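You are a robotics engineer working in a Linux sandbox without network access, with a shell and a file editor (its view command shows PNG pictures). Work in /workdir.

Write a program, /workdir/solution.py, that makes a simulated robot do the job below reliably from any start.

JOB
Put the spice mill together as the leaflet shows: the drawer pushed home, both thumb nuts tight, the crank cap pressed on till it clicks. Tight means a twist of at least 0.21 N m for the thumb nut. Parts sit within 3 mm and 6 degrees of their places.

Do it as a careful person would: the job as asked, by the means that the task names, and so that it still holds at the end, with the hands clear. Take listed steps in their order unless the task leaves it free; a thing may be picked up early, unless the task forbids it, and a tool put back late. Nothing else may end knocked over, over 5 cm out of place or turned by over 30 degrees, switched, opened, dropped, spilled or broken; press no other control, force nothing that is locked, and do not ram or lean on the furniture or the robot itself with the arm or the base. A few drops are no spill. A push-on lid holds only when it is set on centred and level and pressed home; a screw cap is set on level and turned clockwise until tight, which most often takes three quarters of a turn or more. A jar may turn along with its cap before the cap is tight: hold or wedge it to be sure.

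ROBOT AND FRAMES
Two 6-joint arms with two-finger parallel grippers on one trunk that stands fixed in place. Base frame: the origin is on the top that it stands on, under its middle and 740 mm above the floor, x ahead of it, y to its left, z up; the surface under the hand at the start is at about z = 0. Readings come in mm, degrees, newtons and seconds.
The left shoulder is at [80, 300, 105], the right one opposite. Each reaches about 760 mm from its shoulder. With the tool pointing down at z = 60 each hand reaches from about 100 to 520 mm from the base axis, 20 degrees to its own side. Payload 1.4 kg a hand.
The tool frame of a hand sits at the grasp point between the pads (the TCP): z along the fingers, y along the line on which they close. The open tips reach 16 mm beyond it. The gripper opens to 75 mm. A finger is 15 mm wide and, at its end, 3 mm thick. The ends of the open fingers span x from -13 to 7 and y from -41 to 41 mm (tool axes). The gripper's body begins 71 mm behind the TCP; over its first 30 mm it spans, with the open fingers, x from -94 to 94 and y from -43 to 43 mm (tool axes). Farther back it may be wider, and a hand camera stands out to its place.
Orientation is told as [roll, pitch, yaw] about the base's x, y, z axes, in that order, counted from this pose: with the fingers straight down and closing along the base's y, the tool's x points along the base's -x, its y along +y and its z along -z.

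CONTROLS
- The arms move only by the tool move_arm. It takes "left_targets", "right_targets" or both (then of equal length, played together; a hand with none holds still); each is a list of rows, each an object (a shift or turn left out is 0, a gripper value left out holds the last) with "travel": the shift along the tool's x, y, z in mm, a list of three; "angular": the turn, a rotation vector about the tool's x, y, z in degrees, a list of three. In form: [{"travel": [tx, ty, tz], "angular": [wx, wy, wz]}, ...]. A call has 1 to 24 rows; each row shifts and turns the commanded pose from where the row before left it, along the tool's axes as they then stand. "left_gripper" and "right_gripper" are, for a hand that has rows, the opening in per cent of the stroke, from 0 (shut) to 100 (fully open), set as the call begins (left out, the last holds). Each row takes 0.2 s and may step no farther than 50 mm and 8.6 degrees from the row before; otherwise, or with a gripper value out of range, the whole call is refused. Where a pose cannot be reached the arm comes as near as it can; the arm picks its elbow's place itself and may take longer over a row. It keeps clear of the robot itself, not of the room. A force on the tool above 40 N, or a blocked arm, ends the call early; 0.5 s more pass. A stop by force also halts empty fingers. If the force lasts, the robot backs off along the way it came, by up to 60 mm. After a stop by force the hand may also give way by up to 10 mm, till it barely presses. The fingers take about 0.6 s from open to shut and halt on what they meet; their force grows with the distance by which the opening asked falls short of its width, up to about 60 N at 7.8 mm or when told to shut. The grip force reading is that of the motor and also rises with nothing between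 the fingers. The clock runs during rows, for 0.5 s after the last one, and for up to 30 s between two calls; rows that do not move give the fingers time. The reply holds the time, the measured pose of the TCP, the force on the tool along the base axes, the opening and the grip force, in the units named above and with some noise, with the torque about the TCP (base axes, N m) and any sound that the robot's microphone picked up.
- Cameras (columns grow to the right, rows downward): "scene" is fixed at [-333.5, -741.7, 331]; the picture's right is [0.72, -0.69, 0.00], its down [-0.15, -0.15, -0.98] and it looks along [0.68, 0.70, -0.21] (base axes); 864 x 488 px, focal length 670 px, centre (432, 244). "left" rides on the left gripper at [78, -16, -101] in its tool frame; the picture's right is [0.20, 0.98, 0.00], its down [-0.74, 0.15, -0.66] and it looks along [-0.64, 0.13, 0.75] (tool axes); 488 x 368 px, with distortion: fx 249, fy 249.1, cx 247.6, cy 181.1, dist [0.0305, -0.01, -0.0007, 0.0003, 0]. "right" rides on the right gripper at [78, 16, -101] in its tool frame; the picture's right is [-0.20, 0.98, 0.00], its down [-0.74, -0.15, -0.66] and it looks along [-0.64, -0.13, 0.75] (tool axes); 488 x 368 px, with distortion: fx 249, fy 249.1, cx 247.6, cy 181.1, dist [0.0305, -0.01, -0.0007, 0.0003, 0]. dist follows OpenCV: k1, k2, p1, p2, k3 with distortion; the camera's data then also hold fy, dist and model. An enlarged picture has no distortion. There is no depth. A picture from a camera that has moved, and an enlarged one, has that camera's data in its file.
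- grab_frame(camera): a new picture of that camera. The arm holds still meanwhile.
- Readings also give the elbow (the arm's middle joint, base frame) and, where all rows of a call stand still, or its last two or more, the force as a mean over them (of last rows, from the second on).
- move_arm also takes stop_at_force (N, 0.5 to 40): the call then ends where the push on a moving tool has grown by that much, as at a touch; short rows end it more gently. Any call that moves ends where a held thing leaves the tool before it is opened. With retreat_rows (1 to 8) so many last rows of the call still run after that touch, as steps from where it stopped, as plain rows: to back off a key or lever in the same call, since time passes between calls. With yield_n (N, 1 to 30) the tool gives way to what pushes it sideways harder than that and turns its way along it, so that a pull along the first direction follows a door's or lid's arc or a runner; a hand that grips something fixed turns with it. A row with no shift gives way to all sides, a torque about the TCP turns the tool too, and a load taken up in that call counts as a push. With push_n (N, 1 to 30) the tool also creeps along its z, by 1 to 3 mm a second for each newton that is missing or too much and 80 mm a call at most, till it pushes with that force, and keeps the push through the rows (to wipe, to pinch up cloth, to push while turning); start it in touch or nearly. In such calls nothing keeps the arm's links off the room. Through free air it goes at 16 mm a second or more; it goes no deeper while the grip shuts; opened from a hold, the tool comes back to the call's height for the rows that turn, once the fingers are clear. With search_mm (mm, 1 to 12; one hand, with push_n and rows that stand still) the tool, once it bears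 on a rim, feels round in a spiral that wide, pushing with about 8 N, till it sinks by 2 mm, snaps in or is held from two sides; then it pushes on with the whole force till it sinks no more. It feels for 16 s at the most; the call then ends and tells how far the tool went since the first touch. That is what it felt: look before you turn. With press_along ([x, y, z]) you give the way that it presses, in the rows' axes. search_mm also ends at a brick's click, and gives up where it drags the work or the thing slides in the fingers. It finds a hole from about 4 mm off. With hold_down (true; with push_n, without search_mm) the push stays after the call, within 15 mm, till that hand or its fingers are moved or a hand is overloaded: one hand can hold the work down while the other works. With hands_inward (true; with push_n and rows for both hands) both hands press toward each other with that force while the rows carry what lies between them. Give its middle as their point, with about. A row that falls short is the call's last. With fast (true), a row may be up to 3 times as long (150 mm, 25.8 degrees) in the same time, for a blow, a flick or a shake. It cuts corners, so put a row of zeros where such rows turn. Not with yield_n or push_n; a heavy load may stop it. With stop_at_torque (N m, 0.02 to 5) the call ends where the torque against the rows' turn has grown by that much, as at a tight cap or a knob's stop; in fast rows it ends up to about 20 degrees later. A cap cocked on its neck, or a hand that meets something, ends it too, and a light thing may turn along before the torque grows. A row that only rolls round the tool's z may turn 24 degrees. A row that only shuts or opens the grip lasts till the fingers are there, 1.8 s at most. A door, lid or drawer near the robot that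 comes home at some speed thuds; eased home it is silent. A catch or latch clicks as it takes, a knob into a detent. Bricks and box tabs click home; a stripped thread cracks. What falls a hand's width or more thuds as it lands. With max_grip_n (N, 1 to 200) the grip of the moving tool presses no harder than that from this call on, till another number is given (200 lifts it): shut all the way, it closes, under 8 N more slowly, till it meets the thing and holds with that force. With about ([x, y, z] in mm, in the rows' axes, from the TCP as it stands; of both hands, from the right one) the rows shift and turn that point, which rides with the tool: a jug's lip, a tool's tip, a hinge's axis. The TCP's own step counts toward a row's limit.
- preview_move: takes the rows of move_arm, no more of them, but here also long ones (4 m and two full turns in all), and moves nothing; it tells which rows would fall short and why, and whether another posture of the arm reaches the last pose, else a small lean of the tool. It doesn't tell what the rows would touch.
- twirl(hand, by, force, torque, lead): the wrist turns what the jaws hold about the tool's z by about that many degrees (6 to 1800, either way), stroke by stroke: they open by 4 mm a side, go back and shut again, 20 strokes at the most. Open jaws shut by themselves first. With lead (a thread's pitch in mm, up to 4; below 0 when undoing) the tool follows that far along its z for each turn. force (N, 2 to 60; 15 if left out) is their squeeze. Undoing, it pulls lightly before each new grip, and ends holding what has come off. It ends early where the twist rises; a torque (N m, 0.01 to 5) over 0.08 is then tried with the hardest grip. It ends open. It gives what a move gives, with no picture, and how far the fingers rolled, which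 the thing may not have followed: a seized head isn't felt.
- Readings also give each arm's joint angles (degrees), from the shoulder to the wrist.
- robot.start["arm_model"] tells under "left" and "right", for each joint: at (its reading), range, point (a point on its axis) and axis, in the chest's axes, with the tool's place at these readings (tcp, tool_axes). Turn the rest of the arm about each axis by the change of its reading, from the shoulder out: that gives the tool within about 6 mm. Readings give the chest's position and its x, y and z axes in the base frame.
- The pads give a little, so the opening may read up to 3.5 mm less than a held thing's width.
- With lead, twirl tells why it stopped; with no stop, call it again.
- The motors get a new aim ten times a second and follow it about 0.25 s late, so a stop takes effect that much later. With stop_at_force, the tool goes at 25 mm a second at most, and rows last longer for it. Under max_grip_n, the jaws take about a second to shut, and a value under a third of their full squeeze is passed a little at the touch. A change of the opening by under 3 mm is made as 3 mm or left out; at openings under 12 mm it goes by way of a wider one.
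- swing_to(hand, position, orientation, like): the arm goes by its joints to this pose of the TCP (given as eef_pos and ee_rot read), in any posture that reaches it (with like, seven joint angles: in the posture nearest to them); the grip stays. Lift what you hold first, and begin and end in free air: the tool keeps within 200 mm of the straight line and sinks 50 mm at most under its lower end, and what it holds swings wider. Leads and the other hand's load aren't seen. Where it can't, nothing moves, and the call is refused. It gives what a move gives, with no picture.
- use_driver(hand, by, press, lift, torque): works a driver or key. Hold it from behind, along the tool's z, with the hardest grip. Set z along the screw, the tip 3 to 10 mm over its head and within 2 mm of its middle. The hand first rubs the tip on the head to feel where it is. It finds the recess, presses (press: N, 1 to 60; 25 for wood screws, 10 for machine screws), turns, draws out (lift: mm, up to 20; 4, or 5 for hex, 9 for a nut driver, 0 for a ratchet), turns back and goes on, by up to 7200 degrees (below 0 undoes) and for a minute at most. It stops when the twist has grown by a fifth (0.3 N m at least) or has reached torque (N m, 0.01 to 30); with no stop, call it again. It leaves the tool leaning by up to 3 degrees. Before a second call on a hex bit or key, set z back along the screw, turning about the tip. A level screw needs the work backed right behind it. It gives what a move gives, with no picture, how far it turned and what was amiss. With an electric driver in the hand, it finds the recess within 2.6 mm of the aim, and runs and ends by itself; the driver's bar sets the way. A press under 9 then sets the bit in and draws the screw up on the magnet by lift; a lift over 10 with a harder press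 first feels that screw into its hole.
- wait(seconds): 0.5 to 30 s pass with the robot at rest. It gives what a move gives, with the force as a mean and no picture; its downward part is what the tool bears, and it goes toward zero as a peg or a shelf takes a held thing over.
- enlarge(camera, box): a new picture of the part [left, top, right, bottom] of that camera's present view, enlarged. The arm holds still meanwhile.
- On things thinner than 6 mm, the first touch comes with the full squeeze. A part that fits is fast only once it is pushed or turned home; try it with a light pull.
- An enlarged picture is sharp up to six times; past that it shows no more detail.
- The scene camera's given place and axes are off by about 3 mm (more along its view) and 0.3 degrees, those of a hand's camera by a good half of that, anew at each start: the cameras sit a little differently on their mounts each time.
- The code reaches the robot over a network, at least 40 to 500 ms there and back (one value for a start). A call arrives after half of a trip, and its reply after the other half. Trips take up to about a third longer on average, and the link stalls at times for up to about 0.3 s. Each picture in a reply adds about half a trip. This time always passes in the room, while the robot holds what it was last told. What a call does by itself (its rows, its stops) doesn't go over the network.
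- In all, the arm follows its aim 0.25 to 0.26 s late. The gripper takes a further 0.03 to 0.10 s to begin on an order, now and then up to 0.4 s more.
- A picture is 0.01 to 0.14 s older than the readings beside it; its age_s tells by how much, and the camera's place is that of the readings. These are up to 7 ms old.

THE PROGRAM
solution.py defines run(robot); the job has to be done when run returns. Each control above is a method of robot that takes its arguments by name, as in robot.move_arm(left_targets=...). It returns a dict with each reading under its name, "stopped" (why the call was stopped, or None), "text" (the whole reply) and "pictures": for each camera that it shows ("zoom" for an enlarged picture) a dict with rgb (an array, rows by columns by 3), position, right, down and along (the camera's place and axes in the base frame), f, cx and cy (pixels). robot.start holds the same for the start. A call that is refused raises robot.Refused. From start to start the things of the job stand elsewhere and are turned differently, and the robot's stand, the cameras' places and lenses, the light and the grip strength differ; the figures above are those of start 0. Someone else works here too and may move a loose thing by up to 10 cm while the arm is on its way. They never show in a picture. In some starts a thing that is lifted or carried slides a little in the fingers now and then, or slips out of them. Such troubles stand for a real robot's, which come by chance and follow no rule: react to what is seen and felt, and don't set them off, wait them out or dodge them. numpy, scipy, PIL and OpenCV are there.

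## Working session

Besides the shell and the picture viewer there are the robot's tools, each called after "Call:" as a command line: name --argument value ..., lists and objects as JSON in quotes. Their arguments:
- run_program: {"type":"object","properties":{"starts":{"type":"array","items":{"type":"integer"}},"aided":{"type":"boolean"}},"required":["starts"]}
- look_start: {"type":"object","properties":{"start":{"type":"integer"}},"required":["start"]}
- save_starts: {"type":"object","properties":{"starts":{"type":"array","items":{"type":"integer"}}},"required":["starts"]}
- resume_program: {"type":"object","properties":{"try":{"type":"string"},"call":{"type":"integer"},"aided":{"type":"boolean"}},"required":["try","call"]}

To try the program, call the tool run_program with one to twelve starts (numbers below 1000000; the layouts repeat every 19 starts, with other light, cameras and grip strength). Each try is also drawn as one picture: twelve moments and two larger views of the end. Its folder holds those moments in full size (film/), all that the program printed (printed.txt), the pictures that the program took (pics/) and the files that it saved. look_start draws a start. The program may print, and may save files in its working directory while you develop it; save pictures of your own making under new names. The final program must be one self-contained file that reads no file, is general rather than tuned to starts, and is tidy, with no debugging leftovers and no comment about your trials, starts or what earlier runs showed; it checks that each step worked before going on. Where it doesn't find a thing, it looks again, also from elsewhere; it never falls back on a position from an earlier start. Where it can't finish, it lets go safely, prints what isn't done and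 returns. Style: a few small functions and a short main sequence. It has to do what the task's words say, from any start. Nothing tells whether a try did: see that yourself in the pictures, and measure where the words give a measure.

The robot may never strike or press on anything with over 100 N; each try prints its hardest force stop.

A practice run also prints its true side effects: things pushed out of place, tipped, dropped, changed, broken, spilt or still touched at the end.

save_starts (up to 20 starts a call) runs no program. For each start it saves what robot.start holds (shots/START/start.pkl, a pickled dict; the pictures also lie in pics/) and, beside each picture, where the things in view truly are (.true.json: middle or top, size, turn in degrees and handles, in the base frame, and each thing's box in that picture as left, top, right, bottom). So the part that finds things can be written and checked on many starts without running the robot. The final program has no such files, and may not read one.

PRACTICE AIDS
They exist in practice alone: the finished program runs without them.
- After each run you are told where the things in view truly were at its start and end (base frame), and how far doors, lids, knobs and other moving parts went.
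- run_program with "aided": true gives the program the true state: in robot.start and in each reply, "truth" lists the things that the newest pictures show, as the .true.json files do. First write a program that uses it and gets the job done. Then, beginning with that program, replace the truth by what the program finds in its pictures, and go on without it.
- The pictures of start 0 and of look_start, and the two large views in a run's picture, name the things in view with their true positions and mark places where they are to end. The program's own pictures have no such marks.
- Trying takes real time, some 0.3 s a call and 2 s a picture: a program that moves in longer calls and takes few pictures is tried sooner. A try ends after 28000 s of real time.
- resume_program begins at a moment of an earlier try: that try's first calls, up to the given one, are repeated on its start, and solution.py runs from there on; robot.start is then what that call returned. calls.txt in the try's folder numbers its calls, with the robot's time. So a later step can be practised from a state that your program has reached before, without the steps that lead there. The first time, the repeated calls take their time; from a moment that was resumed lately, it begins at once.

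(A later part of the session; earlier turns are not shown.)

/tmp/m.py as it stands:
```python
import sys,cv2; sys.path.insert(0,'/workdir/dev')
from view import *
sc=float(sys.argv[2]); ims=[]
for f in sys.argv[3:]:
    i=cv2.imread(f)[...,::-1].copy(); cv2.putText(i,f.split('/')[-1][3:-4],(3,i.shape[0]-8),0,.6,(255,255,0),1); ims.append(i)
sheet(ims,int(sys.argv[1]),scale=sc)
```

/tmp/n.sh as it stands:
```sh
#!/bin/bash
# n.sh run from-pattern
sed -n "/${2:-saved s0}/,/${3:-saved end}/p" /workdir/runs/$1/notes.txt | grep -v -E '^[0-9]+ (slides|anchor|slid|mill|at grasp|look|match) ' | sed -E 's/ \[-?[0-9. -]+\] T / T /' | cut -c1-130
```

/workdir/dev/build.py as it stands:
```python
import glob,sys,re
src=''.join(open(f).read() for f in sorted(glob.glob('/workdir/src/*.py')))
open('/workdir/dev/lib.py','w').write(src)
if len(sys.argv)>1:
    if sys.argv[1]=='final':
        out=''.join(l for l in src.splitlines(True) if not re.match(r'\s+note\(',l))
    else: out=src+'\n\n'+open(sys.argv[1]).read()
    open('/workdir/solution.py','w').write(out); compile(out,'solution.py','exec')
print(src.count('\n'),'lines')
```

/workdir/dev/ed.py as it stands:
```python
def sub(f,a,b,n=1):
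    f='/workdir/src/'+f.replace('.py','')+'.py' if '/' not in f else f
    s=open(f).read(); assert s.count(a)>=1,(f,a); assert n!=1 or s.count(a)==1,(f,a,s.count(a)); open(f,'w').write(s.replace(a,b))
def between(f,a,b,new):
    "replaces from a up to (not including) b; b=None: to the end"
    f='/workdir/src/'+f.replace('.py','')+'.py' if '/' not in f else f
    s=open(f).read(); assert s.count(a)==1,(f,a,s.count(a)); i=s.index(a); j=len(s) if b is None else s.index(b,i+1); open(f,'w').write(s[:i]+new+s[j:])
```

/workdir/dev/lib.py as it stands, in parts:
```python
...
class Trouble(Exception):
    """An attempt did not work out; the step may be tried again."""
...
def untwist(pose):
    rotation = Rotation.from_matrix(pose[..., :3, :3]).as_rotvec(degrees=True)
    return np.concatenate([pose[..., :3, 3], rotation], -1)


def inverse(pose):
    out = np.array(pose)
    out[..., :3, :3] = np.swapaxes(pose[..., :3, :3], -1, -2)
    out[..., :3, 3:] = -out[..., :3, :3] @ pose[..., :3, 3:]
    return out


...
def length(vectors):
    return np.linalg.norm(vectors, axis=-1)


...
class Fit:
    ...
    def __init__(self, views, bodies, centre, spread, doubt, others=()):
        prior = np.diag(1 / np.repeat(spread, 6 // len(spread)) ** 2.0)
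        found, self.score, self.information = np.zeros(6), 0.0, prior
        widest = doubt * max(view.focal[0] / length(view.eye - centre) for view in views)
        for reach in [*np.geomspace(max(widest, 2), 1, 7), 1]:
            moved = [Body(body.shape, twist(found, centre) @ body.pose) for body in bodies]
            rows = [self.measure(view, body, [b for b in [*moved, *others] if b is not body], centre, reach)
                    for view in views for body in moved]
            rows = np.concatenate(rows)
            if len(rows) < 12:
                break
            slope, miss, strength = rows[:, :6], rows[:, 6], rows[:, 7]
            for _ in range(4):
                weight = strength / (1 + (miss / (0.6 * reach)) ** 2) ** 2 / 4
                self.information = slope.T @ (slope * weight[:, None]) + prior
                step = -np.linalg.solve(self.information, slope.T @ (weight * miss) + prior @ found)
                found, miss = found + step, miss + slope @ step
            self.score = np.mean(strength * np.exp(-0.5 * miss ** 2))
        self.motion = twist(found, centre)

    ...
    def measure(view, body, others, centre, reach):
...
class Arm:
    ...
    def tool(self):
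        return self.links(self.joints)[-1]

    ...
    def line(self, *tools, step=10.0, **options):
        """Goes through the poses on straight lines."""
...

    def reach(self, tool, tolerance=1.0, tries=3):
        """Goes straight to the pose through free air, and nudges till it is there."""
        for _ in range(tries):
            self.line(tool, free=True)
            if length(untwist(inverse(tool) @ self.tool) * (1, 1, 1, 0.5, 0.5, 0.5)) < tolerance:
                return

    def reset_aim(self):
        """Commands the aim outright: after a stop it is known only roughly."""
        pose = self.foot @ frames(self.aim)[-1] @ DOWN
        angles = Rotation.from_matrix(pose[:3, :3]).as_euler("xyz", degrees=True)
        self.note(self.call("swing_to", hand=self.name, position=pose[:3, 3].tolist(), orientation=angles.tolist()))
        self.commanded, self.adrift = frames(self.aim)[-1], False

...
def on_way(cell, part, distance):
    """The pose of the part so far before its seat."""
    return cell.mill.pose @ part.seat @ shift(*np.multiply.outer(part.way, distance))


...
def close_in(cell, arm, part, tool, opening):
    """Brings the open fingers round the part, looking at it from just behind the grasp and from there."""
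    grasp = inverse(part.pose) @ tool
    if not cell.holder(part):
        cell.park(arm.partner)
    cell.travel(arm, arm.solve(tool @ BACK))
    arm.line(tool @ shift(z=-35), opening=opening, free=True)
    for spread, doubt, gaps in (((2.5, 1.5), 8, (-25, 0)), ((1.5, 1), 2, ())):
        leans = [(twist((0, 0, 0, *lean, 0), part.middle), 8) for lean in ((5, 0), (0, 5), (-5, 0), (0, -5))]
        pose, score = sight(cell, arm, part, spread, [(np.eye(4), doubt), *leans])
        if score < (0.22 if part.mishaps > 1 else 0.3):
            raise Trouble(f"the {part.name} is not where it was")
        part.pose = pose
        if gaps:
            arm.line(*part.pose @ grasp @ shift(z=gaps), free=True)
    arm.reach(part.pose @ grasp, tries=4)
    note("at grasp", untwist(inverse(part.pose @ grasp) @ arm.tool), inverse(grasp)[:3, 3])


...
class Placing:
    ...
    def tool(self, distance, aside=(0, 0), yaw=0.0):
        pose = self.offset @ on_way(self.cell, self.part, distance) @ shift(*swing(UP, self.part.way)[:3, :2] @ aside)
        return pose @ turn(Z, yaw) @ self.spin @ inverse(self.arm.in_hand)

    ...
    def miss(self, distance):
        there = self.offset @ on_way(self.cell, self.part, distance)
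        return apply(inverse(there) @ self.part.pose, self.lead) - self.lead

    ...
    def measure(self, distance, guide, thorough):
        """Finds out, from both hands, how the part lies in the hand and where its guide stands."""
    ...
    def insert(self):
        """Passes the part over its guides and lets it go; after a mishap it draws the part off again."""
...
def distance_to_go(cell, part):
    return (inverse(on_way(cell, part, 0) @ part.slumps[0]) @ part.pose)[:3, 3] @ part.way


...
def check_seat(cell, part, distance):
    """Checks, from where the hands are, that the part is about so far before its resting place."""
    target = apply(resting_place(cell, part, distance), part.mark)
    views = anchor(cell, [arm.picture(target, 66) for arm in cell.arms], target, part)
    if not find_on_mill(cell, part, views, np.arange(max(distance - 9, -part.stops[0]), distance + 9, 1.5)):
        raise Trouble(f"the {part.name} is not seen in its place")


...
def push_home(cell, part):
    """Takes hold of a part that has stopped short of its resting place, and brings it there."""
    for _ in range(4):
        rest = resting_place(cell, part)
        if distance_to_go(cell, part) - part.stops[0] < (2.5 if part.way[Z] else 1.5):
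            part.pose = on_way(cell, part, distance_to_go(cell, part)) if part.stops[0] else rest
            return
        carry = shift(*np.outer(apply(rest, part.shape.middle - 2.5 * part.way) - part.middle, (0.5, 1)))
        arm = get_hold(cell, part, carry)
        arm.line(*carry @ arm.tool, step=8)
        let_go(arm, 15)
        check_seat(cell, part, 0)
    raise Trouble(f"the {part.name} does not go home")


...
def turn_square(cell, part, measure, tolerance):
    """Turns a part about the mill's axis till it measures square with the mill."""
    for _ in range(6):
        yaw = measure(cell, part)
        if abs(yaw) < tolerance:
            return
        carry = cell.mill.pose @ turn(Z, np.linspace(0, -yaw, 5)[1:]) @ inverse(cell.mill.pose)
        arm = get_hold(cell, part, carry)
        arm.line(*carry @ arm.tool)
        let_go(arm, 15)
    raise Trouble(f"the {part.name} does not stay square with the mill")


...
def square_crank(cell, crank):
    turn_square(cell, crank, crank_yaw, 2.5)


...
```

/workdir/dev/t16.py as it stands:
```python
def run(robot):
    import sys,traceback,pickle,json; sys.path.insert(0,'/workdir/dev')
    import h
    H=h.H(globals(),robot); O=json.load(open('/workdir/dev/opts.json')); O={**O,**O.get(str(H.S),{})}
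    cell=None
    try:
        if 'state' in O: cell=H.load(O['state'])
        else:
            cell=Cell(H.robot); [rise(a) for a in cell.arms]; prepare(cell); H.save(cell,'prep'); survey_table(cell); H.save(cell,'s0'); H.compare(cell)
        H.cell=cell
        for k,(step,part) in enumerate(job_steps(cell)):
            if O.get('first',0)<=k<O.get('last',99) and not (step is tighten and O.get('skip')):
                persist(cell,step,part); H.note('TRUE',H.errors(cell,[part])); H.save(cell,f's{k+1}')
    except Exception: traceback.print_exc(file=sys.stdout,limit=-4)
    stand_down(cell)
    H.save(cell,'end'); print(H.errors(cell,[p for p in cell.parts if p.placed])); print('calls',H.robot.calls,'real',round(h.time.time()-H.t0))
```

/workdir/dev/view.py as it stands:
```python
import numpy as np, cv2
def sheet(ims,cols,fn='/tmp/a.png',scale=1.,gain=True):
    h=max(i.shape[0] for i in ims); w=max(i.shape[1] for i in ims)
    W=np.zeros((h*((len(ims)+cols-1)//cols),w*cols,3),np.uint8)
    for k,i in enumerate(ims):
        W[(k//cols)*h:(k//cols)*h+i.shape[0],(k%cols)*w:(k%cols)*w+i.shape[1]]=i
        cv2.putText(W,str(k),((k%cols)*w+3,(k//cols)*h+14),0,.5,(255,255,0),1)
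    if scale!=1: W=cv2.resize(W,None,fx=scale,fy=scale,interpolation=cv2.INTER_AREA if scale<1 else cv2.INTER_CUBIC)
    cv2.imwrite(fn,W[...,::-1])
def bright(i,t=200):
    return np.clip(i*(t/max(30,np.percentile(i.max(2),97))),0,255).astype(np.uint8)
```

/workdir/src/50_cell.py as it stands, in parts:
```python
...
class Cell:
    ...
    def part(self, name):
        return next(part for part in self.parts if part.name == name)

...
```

```bash
cd /workdir; awk '$1>=686 && $1<=696' runs/049_start29/joints.txt | cut -c1-120; sed -n '/saved s3/,/saved s4/p;/saved s7/,/saved s8/p' runs/049_start29/notes.txt | grep -v "slides\|anchor\| mill " | cut -c1-130; cd runs/049_start29; python3 /tmp/m.py 2 1 fit0689*.jpg fit0691*.jpg
```

```text
686 l None +-+-++ [ 0.42  0.71 -0.4   0.19 -0.2   0.12] [-0.2, -0.6, 0.8] [0.0, 0.01, -0.06]
687 r None -++-++ [ 0.11 -1.26 -0.32  0.12  0.21 -0.48] [1.8, -1.8, 0.8] [0.06, 0.04, -0.03]
688 r None ++0--- [ 0.45  1.   -0.1  -0.66  0.04 -0.34] [-0.9, 0.6, -0.2] [0.04, 0.04, 0.03]
690 r None ++---- [-0.11  0.88 -0.42 -0.35  0.44 -0.3 ] [-1.6, 1.1, 0.1] [0.04, 0.03, 0.04]
692 r None -+--+- [ 0.33  0.61 -0.02 -0.31 -0.51 -0.3 ] [0.9, 2.7, -0.9] [0.02, 0.01, 0.0]
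693 r None ++0--- [-0.02  0.47 -0.16 -0.03  0.23  0.27] [-0.1, 0.5, -0.7] [0.02, 0.01, -0.03]
694 r None 0+-0++ [-0.23 -0.1  -0.06 -0.08  0.13  0.06] [-0.3, 0.6, -1.5] [-0.02, 0.01, -0.01]
695 r None ----++ [ 0.74  1.31 -0.02 -0.02 -0.69 -0.38] [-0.9, -0.6, 0.1] [0.07, -0.01, 0.04]
195 == saved s3 cpu 121 real 534 clock 442.80
195 pick burr left 16.53 [ 0.7 0.3 -0.6] -0.81
200 fit burr 1 [67.3] [ 0.5 0.1 -3.3 -0.4 1.3 0. ] T [-2  0 -3] 1/0
202 fit burr 1 [59.1] [-0.5 -0.5 1.7 0.2 -0.3 0.3] T [-2 -1 -2] 1/0
206 at grasp [ 4.3 3.9 0.6 -0.3 0.2 0.4] [22.9 0. 23.8]
207 gripped 57.40 58.00 46.00 [ 5.  2.8 0.6 -0.2 0.2 0.4]
209 fit burr 1 [67.4] [ 0.1 -0.7 -0.2 0.4 -0.1 -0.6] T [-1 -1 -1] 1/0
209 place -inf 0
209 place -inf 0
209 put down burr [316.3 109.7 12. ] [-0. -0. 1.]
215 pick burr right 19.19 [ 0.7 0.5 -0.6] -0.81
220 fit burr 1 [55.2] [ 0.8 4.1 0.3 -0.6 0.9 -0.4] T [-1  0  0] 1/0
222 fit burr 1 [57.7] [ 1.1 1.1 -0.6 -0.1 0.1 0.1] T [0 2 0] 1/0
226 at grasp [ 1. -0.5 0.7 0.2 0.1 -0.1] [22.9 0. 23.8]
227 gripped 57.40 58.00 46.90 [ 0.7 -0.5 0.7 0.  0.1 -0. ]
229 fit burr 1 [64.] [ 0.7 1.  1.  0.8 -0.4 0. ] T [1 3 2] 1/0
229 place 2.06 24
231 fit burr 1 [68.3] [ 0.5 0.2 -0.1 0.3 -0.6 1. ] T [1 0 0] 1/0
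231 place 2.47 24
233 hop 0 127 [ 2.1 0.3 -5.1] [ 1.6 -0.7 -2.2]
239 fit burr 1 [52.1 45.6 53.5] [-1. -1.4 -1.1 -2.6 1.4 -1.4] T [1 0 1] 3/0
239 miss [ 0.9 -2.1 5.7] [0. 0.] [-2.4 0.8 -1.6]
243 lined [0.3 1.5 3.6]
244 hop 0 103 [2.7 0.1 1.5] [ 0.5 -0.3 1.1]
245 hop 1 103 [-0.1 -0.4 0.8] [0.2 0.4 1.4]
246 hop 2 103 [ 2.1 -1.7 0.9] [0.2 0.1 2. ]
247 hop 3 103 [-0.1 -0.4 -7.1] [ 1.2 -0.4 -1.4]
248 seated [ 0.6 -1.6 21.9] [-1.8 0.5 -3. ]
252 result burr [42.8 56.4] [-0.2 -0.5 0.4 -0.1 -0.2 -0.2] T [ 0 -1  0] 0/0
252 == saved s4 cpu 133 real 673 clock 553.40
346 == saved s7 cpu 157 real 929 clock 761.80
346 pick bridge right 5.48 [-0. -0.7 -0.7] -0.74
352 fit bridge 1 [64.4] [ 1.6 -0.4 0.  0.3 -0.2 -0.3] T [ 1 -3  0] 0/0
354 fit bridge 1 [60.7] [-0.3 -0.8 -0.2 -0.  0.2 -0.1] T [ 0 -4  0] 0/0
358 at grasp [ 0.6 -1.4 0.7 0.3 0.2 -0.2] [ 7.1 -0. 16.5]
359 gripped 21.60 22.00 48.50 [ 1.1 -0.2 -0.5 0. -0. -0.2]
361 fit bridge 1 [53.] [ 0.5 -0.2 0.4 -0.4 -0.1 0.4] T [ 1 -4  1] 0/1
361 place -inf 0
361 place -inf 0
361 put down bridge [292.8 126.9 12. ] [-0. 0. 1.]
367 pick bridge left 16.16 [ 0.3 -0.7 -0.6] -0.81
372 fit bridge 1 [68.3] [-3.2 -1.6 -4.  1.4 -0. -0.3] T [-2 -1 -4] 1/0
374 fit bridge 1 [56.9] [ 0.3 -0.4 2.5 -0.9 -0.4 0.3] T [-2 -1 -2] 1/0
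378 at grasp [ 2. -4. -2.1 0.4 0.5 -0.7] [-7.7 -0. 36.9]
379 gripped 21.30 22.00 44.10 [ 1.7 -2.7 -2.7 0.2 0.7 -0.4]
381 fit bridge 1 [53.5] [-0.5 -0.1 -1.1 0.4 -0.7 0.6] T [-2 -1 -2] 2/1
381 place -inf 0
381 place -inf 0
381 put down bridge [317.1 178.5 12. ] [-0. -0. 1.]
386 pick bridge left 16.22 [ 0.8 0.1 -0.6] -0.81
389 fit bridge 1 [67.9] [-3.5 3.4 -3.3 0.4 0.9 0.2] T [-1 -3 -3] 1/0
391 fit bridge 1 [65.5] [ 0.3 -1.2 0.9 -0.1 0.  0.1] T [ 0 -4 -2] 1/0
395 at grasp [ 2.5 4.6 -2.2 -0.7 0.8 1.2] [-7.7 0. 36.9]
396 gripped 21.30 22.00 46.20 [ 2.2 3.4 -2.7 -0.5 0.7 1.1]
398 fit bridge 1 [71.3] [-0.1 -1.2 0.  0.9 0.1 -1.1] T [ 0 -4 -1] 2/1
398 place 4.14 0
401 fit bridge 1 [56.8] [-0.7 0.  0.4 -0.2 1.1 -0.6] T [ 2 -3  0] 1/1
401 place 4.60 0
407 fit bridge 1 [51.3 68.6 52.1] [ 0.2 2.2 0.3 -0. -1.1 0.4] T [ 1 -1  0] 1/0
407 guide shaft 0.54 [ 0.1 0.1 0.7 -0.1 0.4 0. ]
407 miss [1.4 3.1 0.5] [1. 0.3] [-0.5 0.7 0.6]
410 lined [ 0.7 -0.1 -5.2]
411 hop 0 47 [ 0.5 1.8 -9. ] [ 1.9 -1.4 0.3]
412 hop 0 37 [ -0.1  2.3 -10.3] [ 3.7 -3.5 0.1]
418 fit bridge 1 [41.1 53.3 72.7] [ 0.7 -1.1 1. -0.4 -0.6 0.1] T [ 1 -1 -1] 0/1
418 miss [0.7 1.6 2. ] [0. 0.] [-0.3 0.2 -0. ]
419 lined [ 0.6 0. -0.9]
420 hop 0 23 [ 0.3 -0. -7.6] [ 2.7 -3.2 0. ]
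421 seated [-0.7 -0.5 1.5] [ 3.4 -4.8 1.1]
425 result bridge [48.9 82.6] [-0.2 0.5 0.4 0.2 -1.3 -0.3] T [0 0 0] 1/0
425 == saved s8 cpu 180 real 1128 clock 939.10
```

View /tmp/a.png

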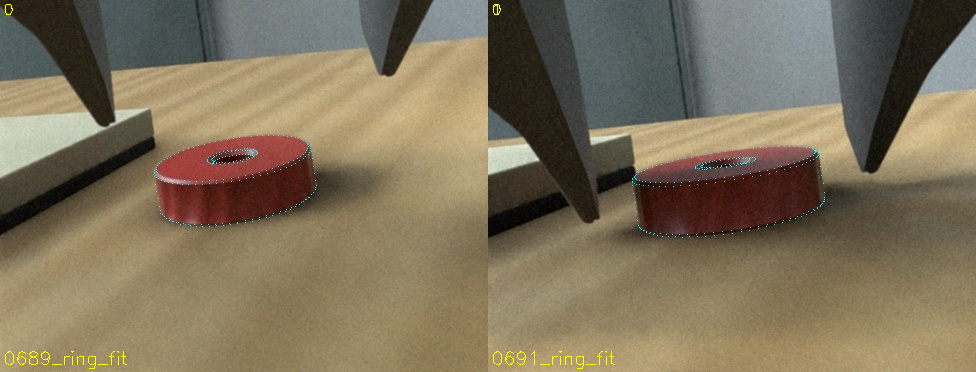

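```bash
cd /workdir; cat > /tmp/e6.py <<'EOF'
import sys; sys.path.insert(0,'/workdir/dev')
from ed import *
between('40_arm','    def reach(','    def reset_aim','''    def reach(self, tool):
        """Goes straight to the pose through free air, and nudges till it is there or near enough."""
        for tolerance in (1.0, 1.2, 1.5, 2.0, 2.5, 3.0):
            self.line(tool, free=True)
            if length(untwist(inverse(tool) @ self.tool) * (1, 1, 1, 0.5, 0.5, 0.5)) < tolerance:
                return

''')
sub('80_handle','grasp, tries=4)','grasp)')
sub('85_finish','''    check_seat(cell, part, 0)
    if not clicked and distance_to_go(cell, part) > 2:
        raise Trouble("the cap did not click")''','''    if not clicked:
        check_seat(cell, part, 0)
        if distance_to_go(cell, part) > 1.3:
            raise Trouble("the cap did not click")
    part.pose = on_way(cell, part, 0.7)''')
sub('90_main','crank_yaw, 2.5)','crank_yaw, 2)')
sub('85_finish','''    for _ in range(6):
        yaw = measure(cell, part)
        if abs(yaw) < tolerance:''','''    for attempt in range(6):
        yaw = measure(cell, part)
        if abs(yaw) < tolerance + attempt / 3:''')
sub('82_place','''        for _ in range(4):
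            self.arm.line(self.tool(distance + 2.5), free=True)
            if length(np.cross(self.miss(distance), self.part.way)) < 0.8:''','''        for tolerance in (0.7, 0.7, 0.9, 1.2, 1.5):
            self.arm.line(self.tool(distance + 2.5), free=True)
            if length(np.cross(self.miss(distance), self.part.way)) < tolerance:''')
EOF
python3 /tmp/e6.py; echo '{"skip":1,"last":15}' > dev/opts.json; python3 dev/build.py dev/t16.py
```

```text
1984 lines
```

Call:
run_program --starts '[30,36]' --aided true

```text
start 30: the program ran to its end; ended at 936 s after 396 calls; force stops 0; side effects: mill drawer is still touched; picture: runs/051_start30/film.png
truly, at the start (base frame, mm): spice drawer middle [327.0, 431.0, 35.0], turned 142.0 degrees; brass bush middle [197.0, 317.0, 9.0], turned -126.0 degrees; burr shaft middle [507.0, 201.0, 16.0], turned -156.0 degrees; ring burr middle [491.0, 432.0, 31.0], turned 73.0 degrees; copper hopper middle [373.0, 300.0, 36.0], turned -90.0 degrees; black pillar middle [473.0, -260.0, 48.0], turned -90.0 degrees; black pillar middle [473.0, -320.0, 48.0], turned -90.0 degrees; bridge bar middle [273.0, -210.0, 24.0], turned -90.0 degrees; white spacer middle [505.0, -243.0, 19.0], turned 64.0 degrees; red grind ring middle [175.0, -237.0, 5.0], turned 143.0 degrees; mill crank middle [408.0, -200.0, 41.0], turned -90.0 degrees; thumb nut middle [307.0, -121.0, 19.0], turned 165.0 degrees; thumb nut middle [477.0, -88.0, 7.0], turned 110.0 degrees; red crank cap middle [508.0, -174.0, 21.0], turned 162.0 degrees; cream parts board middle [373.0, -240.0, 13.0], turned -90.0 degrees; cream burr board middle [373.0, 360.0, 14.0], turned -90.0 degrees
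truly, at the end (base frame, mm): spice drawer middle [295.0, 413.0, 284.0], turned 114.0 degrees; brass bush middle [197.0, 317.0, 9.0], turned -126.0 degrees; burr shaft middle [507.0, 201.0, 16.0], turned -156.0 degrees; ring burr middle [491.0, 432.0, 31.0], turned 73.0 degrees; copper hopper middle [373.0, 300.0, 36.0], turned -90.0 degrees; black pillar middle [473.0, -260.0, 48.0], turned -90.0 degrees; black pillar middle [473.0, -320.0, 48.0], turned -90.0 degrees; bridge bar middle [273.0, -210.0, 24.0], turned -90.0 degrees; white spacer middle [505.0, -243.0, 19.0], turned 64.0 degrees; red grind ring middle [175.0, -237.0, 5.0], turned 143.0 degrees; mill crank middle [408.0, -200.0, 41.0], turned -90.0 degrees; thumb nut middle [307.0, -121.0, 19.0], turned 165.0 degrees; thumb nut middle [477.0, -88.0, 7.0], turned 110.0 degrees; red crank cap middle [508.0, -174.0, 21.0], turned 162.0 degrees; cream burr board middle [373.0, 360.0, 14.0], turned -90.0 degrees; cream parts board middle [373.0, -240.0, 13.0], turned -90.0 degrees
calls 124 cpu 104 real 255 board [2 0] | board [2 1] | drawer [1 0 0] | bush [2 0 0] | shaft [0 0 1] | burr [2 1 0] | hopper [1 0 0] | pillar [2 2 0] | pillar [2 1 0] | bridge [1 1 0] | nut [1 0 0] | nut [1 1 0] | spacer [1 1 0] | ring [1 0 0] | crank [1 1 0] | cap [1 1 0]
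drawer: the drawer is not where it was
drawer: not to be found: drawer
drawer: not to be found: drawer
drawer: not to be found: drawer
drawer: not to be found: drawer
drawer: not to be found: drawer
drawer: not to be found: drawer
Traceback (most recent call last):
  File "solution.py", line 1999, in run
    persist(cell,step,part); H.note('TRUE',H.errors(cell,[part])); H.save(cell,f's{k+1}')
    ~~~~~~~^^^^^^^^^^^^^^^^
  File "solution.py", line 1935, in persist
    raise Trouble(f"{step.__name__} failed for the {part.name}")
<run_path>.Trouble: fit_part failed for the drawer
 mill [371.0, 60.0] -90.0
calls 396 real 1315

start 36: the program ran to its end; ended at 1116 s after 518 calls; force stops 0; side effects: none; picture: runs/051_start36/film.png
truly, at the start (base frame, mm): spice drawer middle [315.0, 380.0, 35.0], turned -119.0 degrees; brass bush middle [205.0, 239.0, 9.0], turned 84.0 degrees; burr shaft middle [359.0, 125.0, 42.0], turned -177.0 degrees; ring burr middle [460.0, 290.0, 31.0], turned 160.0 degrees; copper hopper middle [484.0, 196.0, 36.0], turned 153.0 degrees; black pillar middle [473.0, -310.0, 48.0], turned -90.0 degrees; black pillar middle [473.0, -370.0, 48.0], turned -90.0 degrees; bridge bar middle [273.0, -260.0, 24.0], turned -90.0 degrees; white spacer middle [418.0, -341.0, 19.0], turned -173.0 degrees; red grind ring middle [168.0, -425.0, 5.0], turned 132.0 degrees; mill crank middle [408.0, -250.0, 41.0], turned -90.0 degrees; thumb nut middle [340.0, -176.0, 19.0], turned -158.0 degrees; thumb nut middle [452.0, -182.0, 19.0], turned -19.0 degrees; red crank cap middle [371.0, -248.0, 21.0], turned 175.0 degrees; cream burr board middle [378.0, 307.0, 14.0], turned -92.0 degrees; cream parts board middle [373.0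, -290.0, 13.0], turned -90.0 degrees
truly, at the end (base frame, mm): spice drawer middle [360.0, 9.0, 35.0], turned -90.0 degrees; brass bush middle [387.0, 10.0, 73.0], turned 164.0 degrees; burr shaft middle [387.0, 9.0, 133.0], turned -142.0 degrees; ring burr middle [388.0, 9.0, 91.0], turned 90.0 degrees; copper hopper middle [387.0, 10.0, 128.0], turned 91.0 degrees; black pillar middle [387.0, 59.0, 116.0], turned -103.0 degrees; black pillar middle [387.0, -38.0, 116.0], turned -34.0 degrees; bridge bar middle [387.0, 9.0, 157.0], turned -91.0 degrees; white spacer middle [387.0, 10.0, 168.0], turned -168.0 degrees; red grind ring middle [387.0, 9.0, 179.0], turned -78.0 degrees; mill crank middle [408.0, -250.0, 41.0], turned -90.0 degrees; thumb nut middle [387.0, 58.0, 173.0], turned -93.0 degrees; thumb nut middle [387.0, -38.0, 173.0], turned 11.0 degrees; red crank cap middle [371.0, -248.0, 21.0], turned 175.0 degrees; cream parts board middle [373.0, -290.0, 13.0], turned -90.0 degrees; cream burr board middle [378.0, 307.0, 14.0], turned -92.0 degrees
calls 117 cpu 87 real 243 board [2 1] | board [-1 -2] | drawer [2 0 0] | bush [2 0 0] | shaft [-2  0  2] tilt 53/56 | burr [2 0 0] | hopper [ 1 -1  0] | pillar [ 0 -1  0] | pillar [ 0 -1  0] | bridge [-1 -2  0] | nut [-1 -1  0] | nut [-1 -1  0] | spacer [ 0 -1  0] | ring [-1 -2  0] | crank [-1 -1  0] | cap [-1  0  0]
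spacer: the spacer is not where it was
drawer [-1 -1 -1] t0 y0 | bush [0 0 0] t0 | shaft [ 0 -1  0] t0 | burr [ 0 -1  0] t0 y180 | hopper [0 0 0] t0 | pillar [  0 -96   0] t0 | pillar [0 0 0] t0 | bridge [ 0 -1  1] t0 y-1 | nut [  0 -96   6] t0 | nut [0 0 6] t0 | spacer [0 0 1] t0 | ring [ 0 -1  0] t0 mill [371.0, 10.0] -90.0
calls 518 real 1151
```

```bash
cd /workdir; /tmp/n.sh 051_start30 "saved s0" "look 1" | head -30; awk '$1>=124 && $1<=140' runs/051_start30/joints.txt | cut -c1-120; cd runs/051_start30; ls fit01[23]*; python3 /tmp/m.py 3 0.8 fit012[5-9]*.jpg fit013[0-9]*.jpg
```

```text
124 == saved s0 cpu 104 real 255 clock 205.20
124 pick drawer left 5.23 [ 0.4 0.6 -0.7] -0.74
129 fit drawer 5 [28.7] T [-3 -4  1] 0/0
129 TROUBLE drawer the drawer is not where it was 
126 r None --+--+ [-0.12 -0.11  0.11 -0.2  -0.    0.25] [-1.0, 0.8, 1.4] [0.07, 0.01, 0.04]
127 l None -++-++ [ 0.57 -1.   -0.17  0.3  -0.1  -0.17] [-1.1, 0.7, 2.2] [0.01, 0.05, -0.05]
128 l None +++--- [-0.4   0.39  0.1  -0.49  1.25  0.3 ] [-2.0, -1.3, 3.0] [-0.15, 0.1, 0.0]
130 l None 000000 [-0.02 -0.    0.04 -0.03  0.01 -0.07] [-0.4, -0.3, 0.4] [-0.01, -0.05, -0.02]
131 l None ---+++ [-0.53  0.03 -0.42  0.12  0.51  0.42] [0.2, 0.7, -2.6] [-0.01, -0.04, -0.02]
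132 l None +--+-- [-0.41  0.02 -0.11 -0.31  0.12 -0.05] [-1.1, -0.3, -2.5] [0.01, -0.03, 0.03]
133 l None ++-+-+ [-0.1  -0.47  0.51  0.   -0.52  0.06] [-0.3, -1.2, -2.0] [0.02, 0.02, -0.04]
136 l None +-+--+ [ 0.12 -0.19  0.09  0.26 -0.86  0.1 ] [0.5, 2.0, -0.1] [0.03, 0.05, 0.0]
138 l None +++--+ [-0.1   0.03 -0.17  0.36 -0.44  0.17] [0.4, -1.2, -0.3] [0.02, 0.06, -0.05]
140 l None -+--++ [ 0.41 -0.28  0.22 -0.18 -0.29 -0.44] [-0.6, -1.4, -2.1] [-0.03, -0.01, -0.01]
fit0122_nut_match.jpg
fit0124_nut_confirm.jpg
fit0129_drawer_fit.jpg
fit0135_drawer_match.jpg
```

View /tmp/a.png

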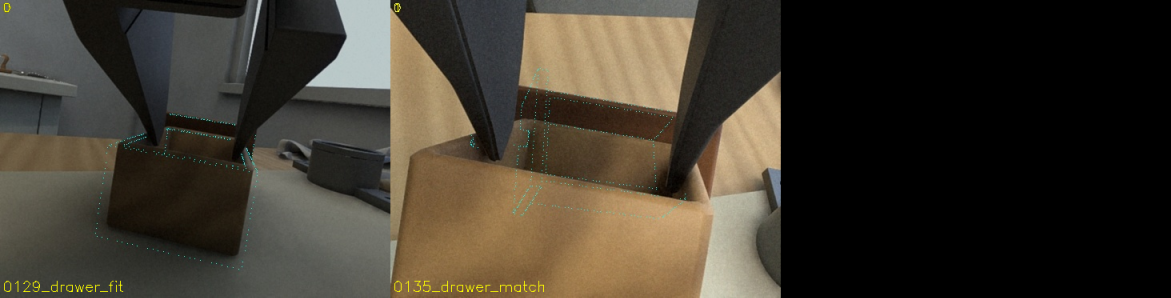

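View /workdir/runs/051_start30/film.png

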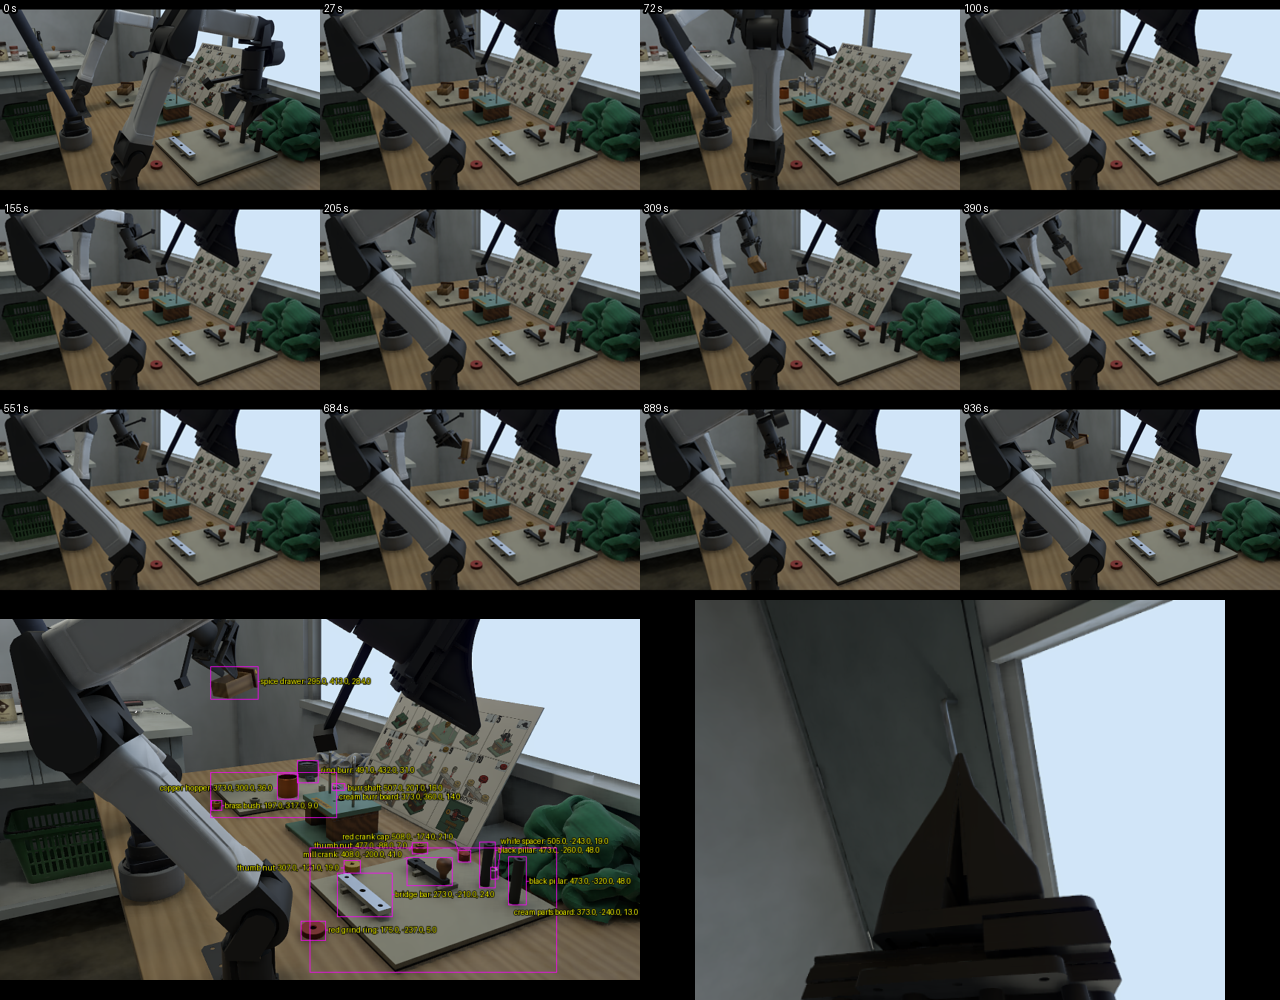

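```bash
cd /workdir; wc -l src/*.py; cat src/80_handle.py
```

```text
   209 src/10_geometry.py
    65 src/20_models.py
   166 src/30_vision.py
   237 src/40_arm.py
    83 src/45_parts.py
   193 src/50_cell.py
   115 src/60_calibrate.py
   225 src/65_survey.py
   150 src/70_plan.py
   128 src/80_handle.py
   180 src/82_place.py
   128 src/85_finish.py
   105 src/90_main.py
  1984 total


# ---------------------------------------------------------------- handling

def locate(cell, views, part, spread, tries):
    """Fits the part in the views. Gives its pose and how well they back that.

    Each try is a motion of the part and how far from there it is sought; later ones count only if clearly better.
    """
    fits, others = [], cell.occluders(part)
    for motion, reach in tries:
        start = Body(part.shape, motion @ part.pose)
        slid = slide(views[0], [start], views[0].pixels(reach, start.middle), others)[1]
        pose = fitted(cell, views, part, shift(*apply(slid, start.middle) - start.middle) @ start.pose, spread, 2 * len(views) - 0.5)
        fits.append((pose, backing(cell, views, part, pose) - 0.07 * bool(fits)))
        if fits[-1][1] > 0.47:
            break
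    pose, score = max(fits, key=lambda fit: fit[1])
    note("fit", part.name, len(fits), [100 * support(cell, v, part, pose) for v in views], untwist(shift(*-part.middle) @ pose @ inverse(part.pose) @ shift(*part.middle)), views=views, part=part, pose=pose, others=others)
    return pose, score


def sight(cell, arm, part, spread, tries):
    return locate(cell, [arm.picture(part.middle, 0.5 * part.shape.size + tries[0][1] + 7)], part, spread, tries)


def slips(arm, step):
    """Tries for a part that may have swung between the pads by some of these steps."""
    pads = apply(arm.tool, (0, 0, 8))
    return [(twist((0, 0, 0, *k * step * arm.tool[:3, Y]), pads), 10) for k in (0, -1, 1, -2, 2, -3, 3)]


def check_hold(cell, arm):
    """Measures how the part lies in the hand, also if it has slid between the pads. Tells whether it is seen."""
    pose, score = sight(cell, arm, arm.load, (1.5, 3), [(np.eye(4), 4), *slips(arm, 12)])
    if score > 0.3:
        arm.load.pose, arm.in_hand = pose, inverse(arm.tool) @ pose
    return score > 0.3


def close_in(cell, arm, part, tool, opening):
    """Brings the open fingers round the part, looking at it from just behind the grasp and from there."""
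    grasp = inverse(part.pose) @ tool
    if not cell.holder(part):
        cell.park(arm.partner)
    cell.travel(arm, arm.solve(tool @ BACK))
    arm.line(tool @ shift(z=-35), opening=opening, free=True)
    for spread, doubt, gaps in (((2.5, 1.5), 8, (-25, 0)), ((1.5, 1), 2, ())):
        leans = [(twist((0, 0, 0, *lean, 0), part.middle), 8) for lean in ((5, 0), (0, 5), (-5, 0), (0, -5))]
        pose, score = sight(cell, arm, part, spread, [(np.eye(4), doubt), *leans])
        if score < (0.22 if part.mishaps > 1 else 0.3):
            raise Trouble(f"the {part.name} is not where it was")
        part.pose = pose
        if gaps:
            arm.line(*part.pose @ grasp @ shift(z=gaps), free=True)
    arm.reach(part.pose @ grasp)
    note("at grasp", untwist(inverse(part.pose @ grasp) @ arm.tool), inverse(grasp)[:3, 3])


def take(cell, part, pick):
    """Shuts the fingers on the part as planned, and gives the arm."""
    note("pick", part.name, pick.arm.name, pick.rating, pick.tool[:3, 2], pick.tool[2, 0])
    arm, part.pose = pick.arm, pick.tool @ inverse(pick.grasp)
    close_in(cell, arm, part, pick.tool, opened(pick.width, part.slack))
    arm.grip(pick.width - 10)
    note("gripped", arm.gap, pick.width, arm.reply[arm.name + "_finger_force"], untwist(inverse(part.pose @ pick.grasp) @ arm.tool))
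    if abs(arm.gap + 1.5 - pick.width) > 4:
        raise Trouble(f"the {part.name} is not between the fingers")
    arm.load, arm.in_hand, arm.holding_gap = part, inverse(arm.tool) @ part.pose, arm.gap
    arm.in_hand[1, 3], part.slack = inverse(pick.grasp)[1, 3], SLACKS[0]
    return arm


def pick_up(cell, part):
    if part.pose is None:
        search(cell, [part], part.whereabouts)
    intrusion = 6 - cell.backdrop.distance(apply(part.pose, part.shape.points)).min()
    cell.backdrop.pose = shift(max(intrusion, 0)) @ cell.backdrop.pose
    arm = take(cell, part, plan_pick(cell, part))
    arm.line(LIFT[-1] @ arm.tool)
    check_hold(cell, arm)
    return arm


def present_grip(arm):
    return one_grip(arm, inverse(arm.in_hand), arm.gap + 1.5)


def let_go(arm, room=11.0):
    arm.load = None
    arm.play([arm.joints] * 2, min(arm.gap + room, STROKE))
    arm.line(arm.tool @ BACK, step=15)


def put_down(cell, arm, wishes):
    """Sets the held part down where one of the wished grips can take it. Tells whether there was such a place."""
    if pair := best_relay(cell, arm.load, stopovers, [present_grip(arm)], wishes):
        tool = pair[0].tool
        note("put down", arm.load.name, (tool @ arm.in_hand)[:3, 3], (tool @ arm.in_hand)[:3, 2])
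        cell.park(arm.partner)
        cell.travel(arm, arm.solve(LIFT[-1] @ tool))
        arm.line(shift(z=8) @ tool, free=True)
        arm.line(shift(z=-1.5) @ tool, step=3)
        arm.load.pose = tool @ arm.in_hand
        let_go(arm, 15)
    return bool(pair)


def hand_over(cell, arm, wishes):
    """Passes the held part to the other hand, into one of the wished grips. Tells whether there was a way to."""
    if pair := best_relay(cell, arm.load, handovers, [present_grip(arm)], wishes):
        give, pick = pair
        note("hand over", arm.load.name, give.tool[:3, 3], give.tool[:3, 2], pick.rating)
        cell.park(pick.arm)
        cell.travel(arm, arm.solve(give.tool))
        arm.reach(give.tool)
        check_hold(cell, arm)
        take(cell, arm.load, pick._replace(tool=arm.load.pose @ inverse(give.tool @ inverse(give.grasp)) @ pick.tool))
        let_go(arm, 15)
        check_hold(cell, pick.arm)
    return bool(pair)


def change_grasp(cell, arm):
    """Gets the held part, by way of the table or the other hand, nearer to a grasp that puts it on."""
    wishes = placeable(cell, arm.load, all_grips(cell, arm.load))
    if not (put_down(cell, arm, wishes) or hand_over(cell, arm, wishes) or put_down(cell, arm, [present_grip(arm)])):
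        raise Trouble(f"there is no place to set the {arm.load.name} down")
```

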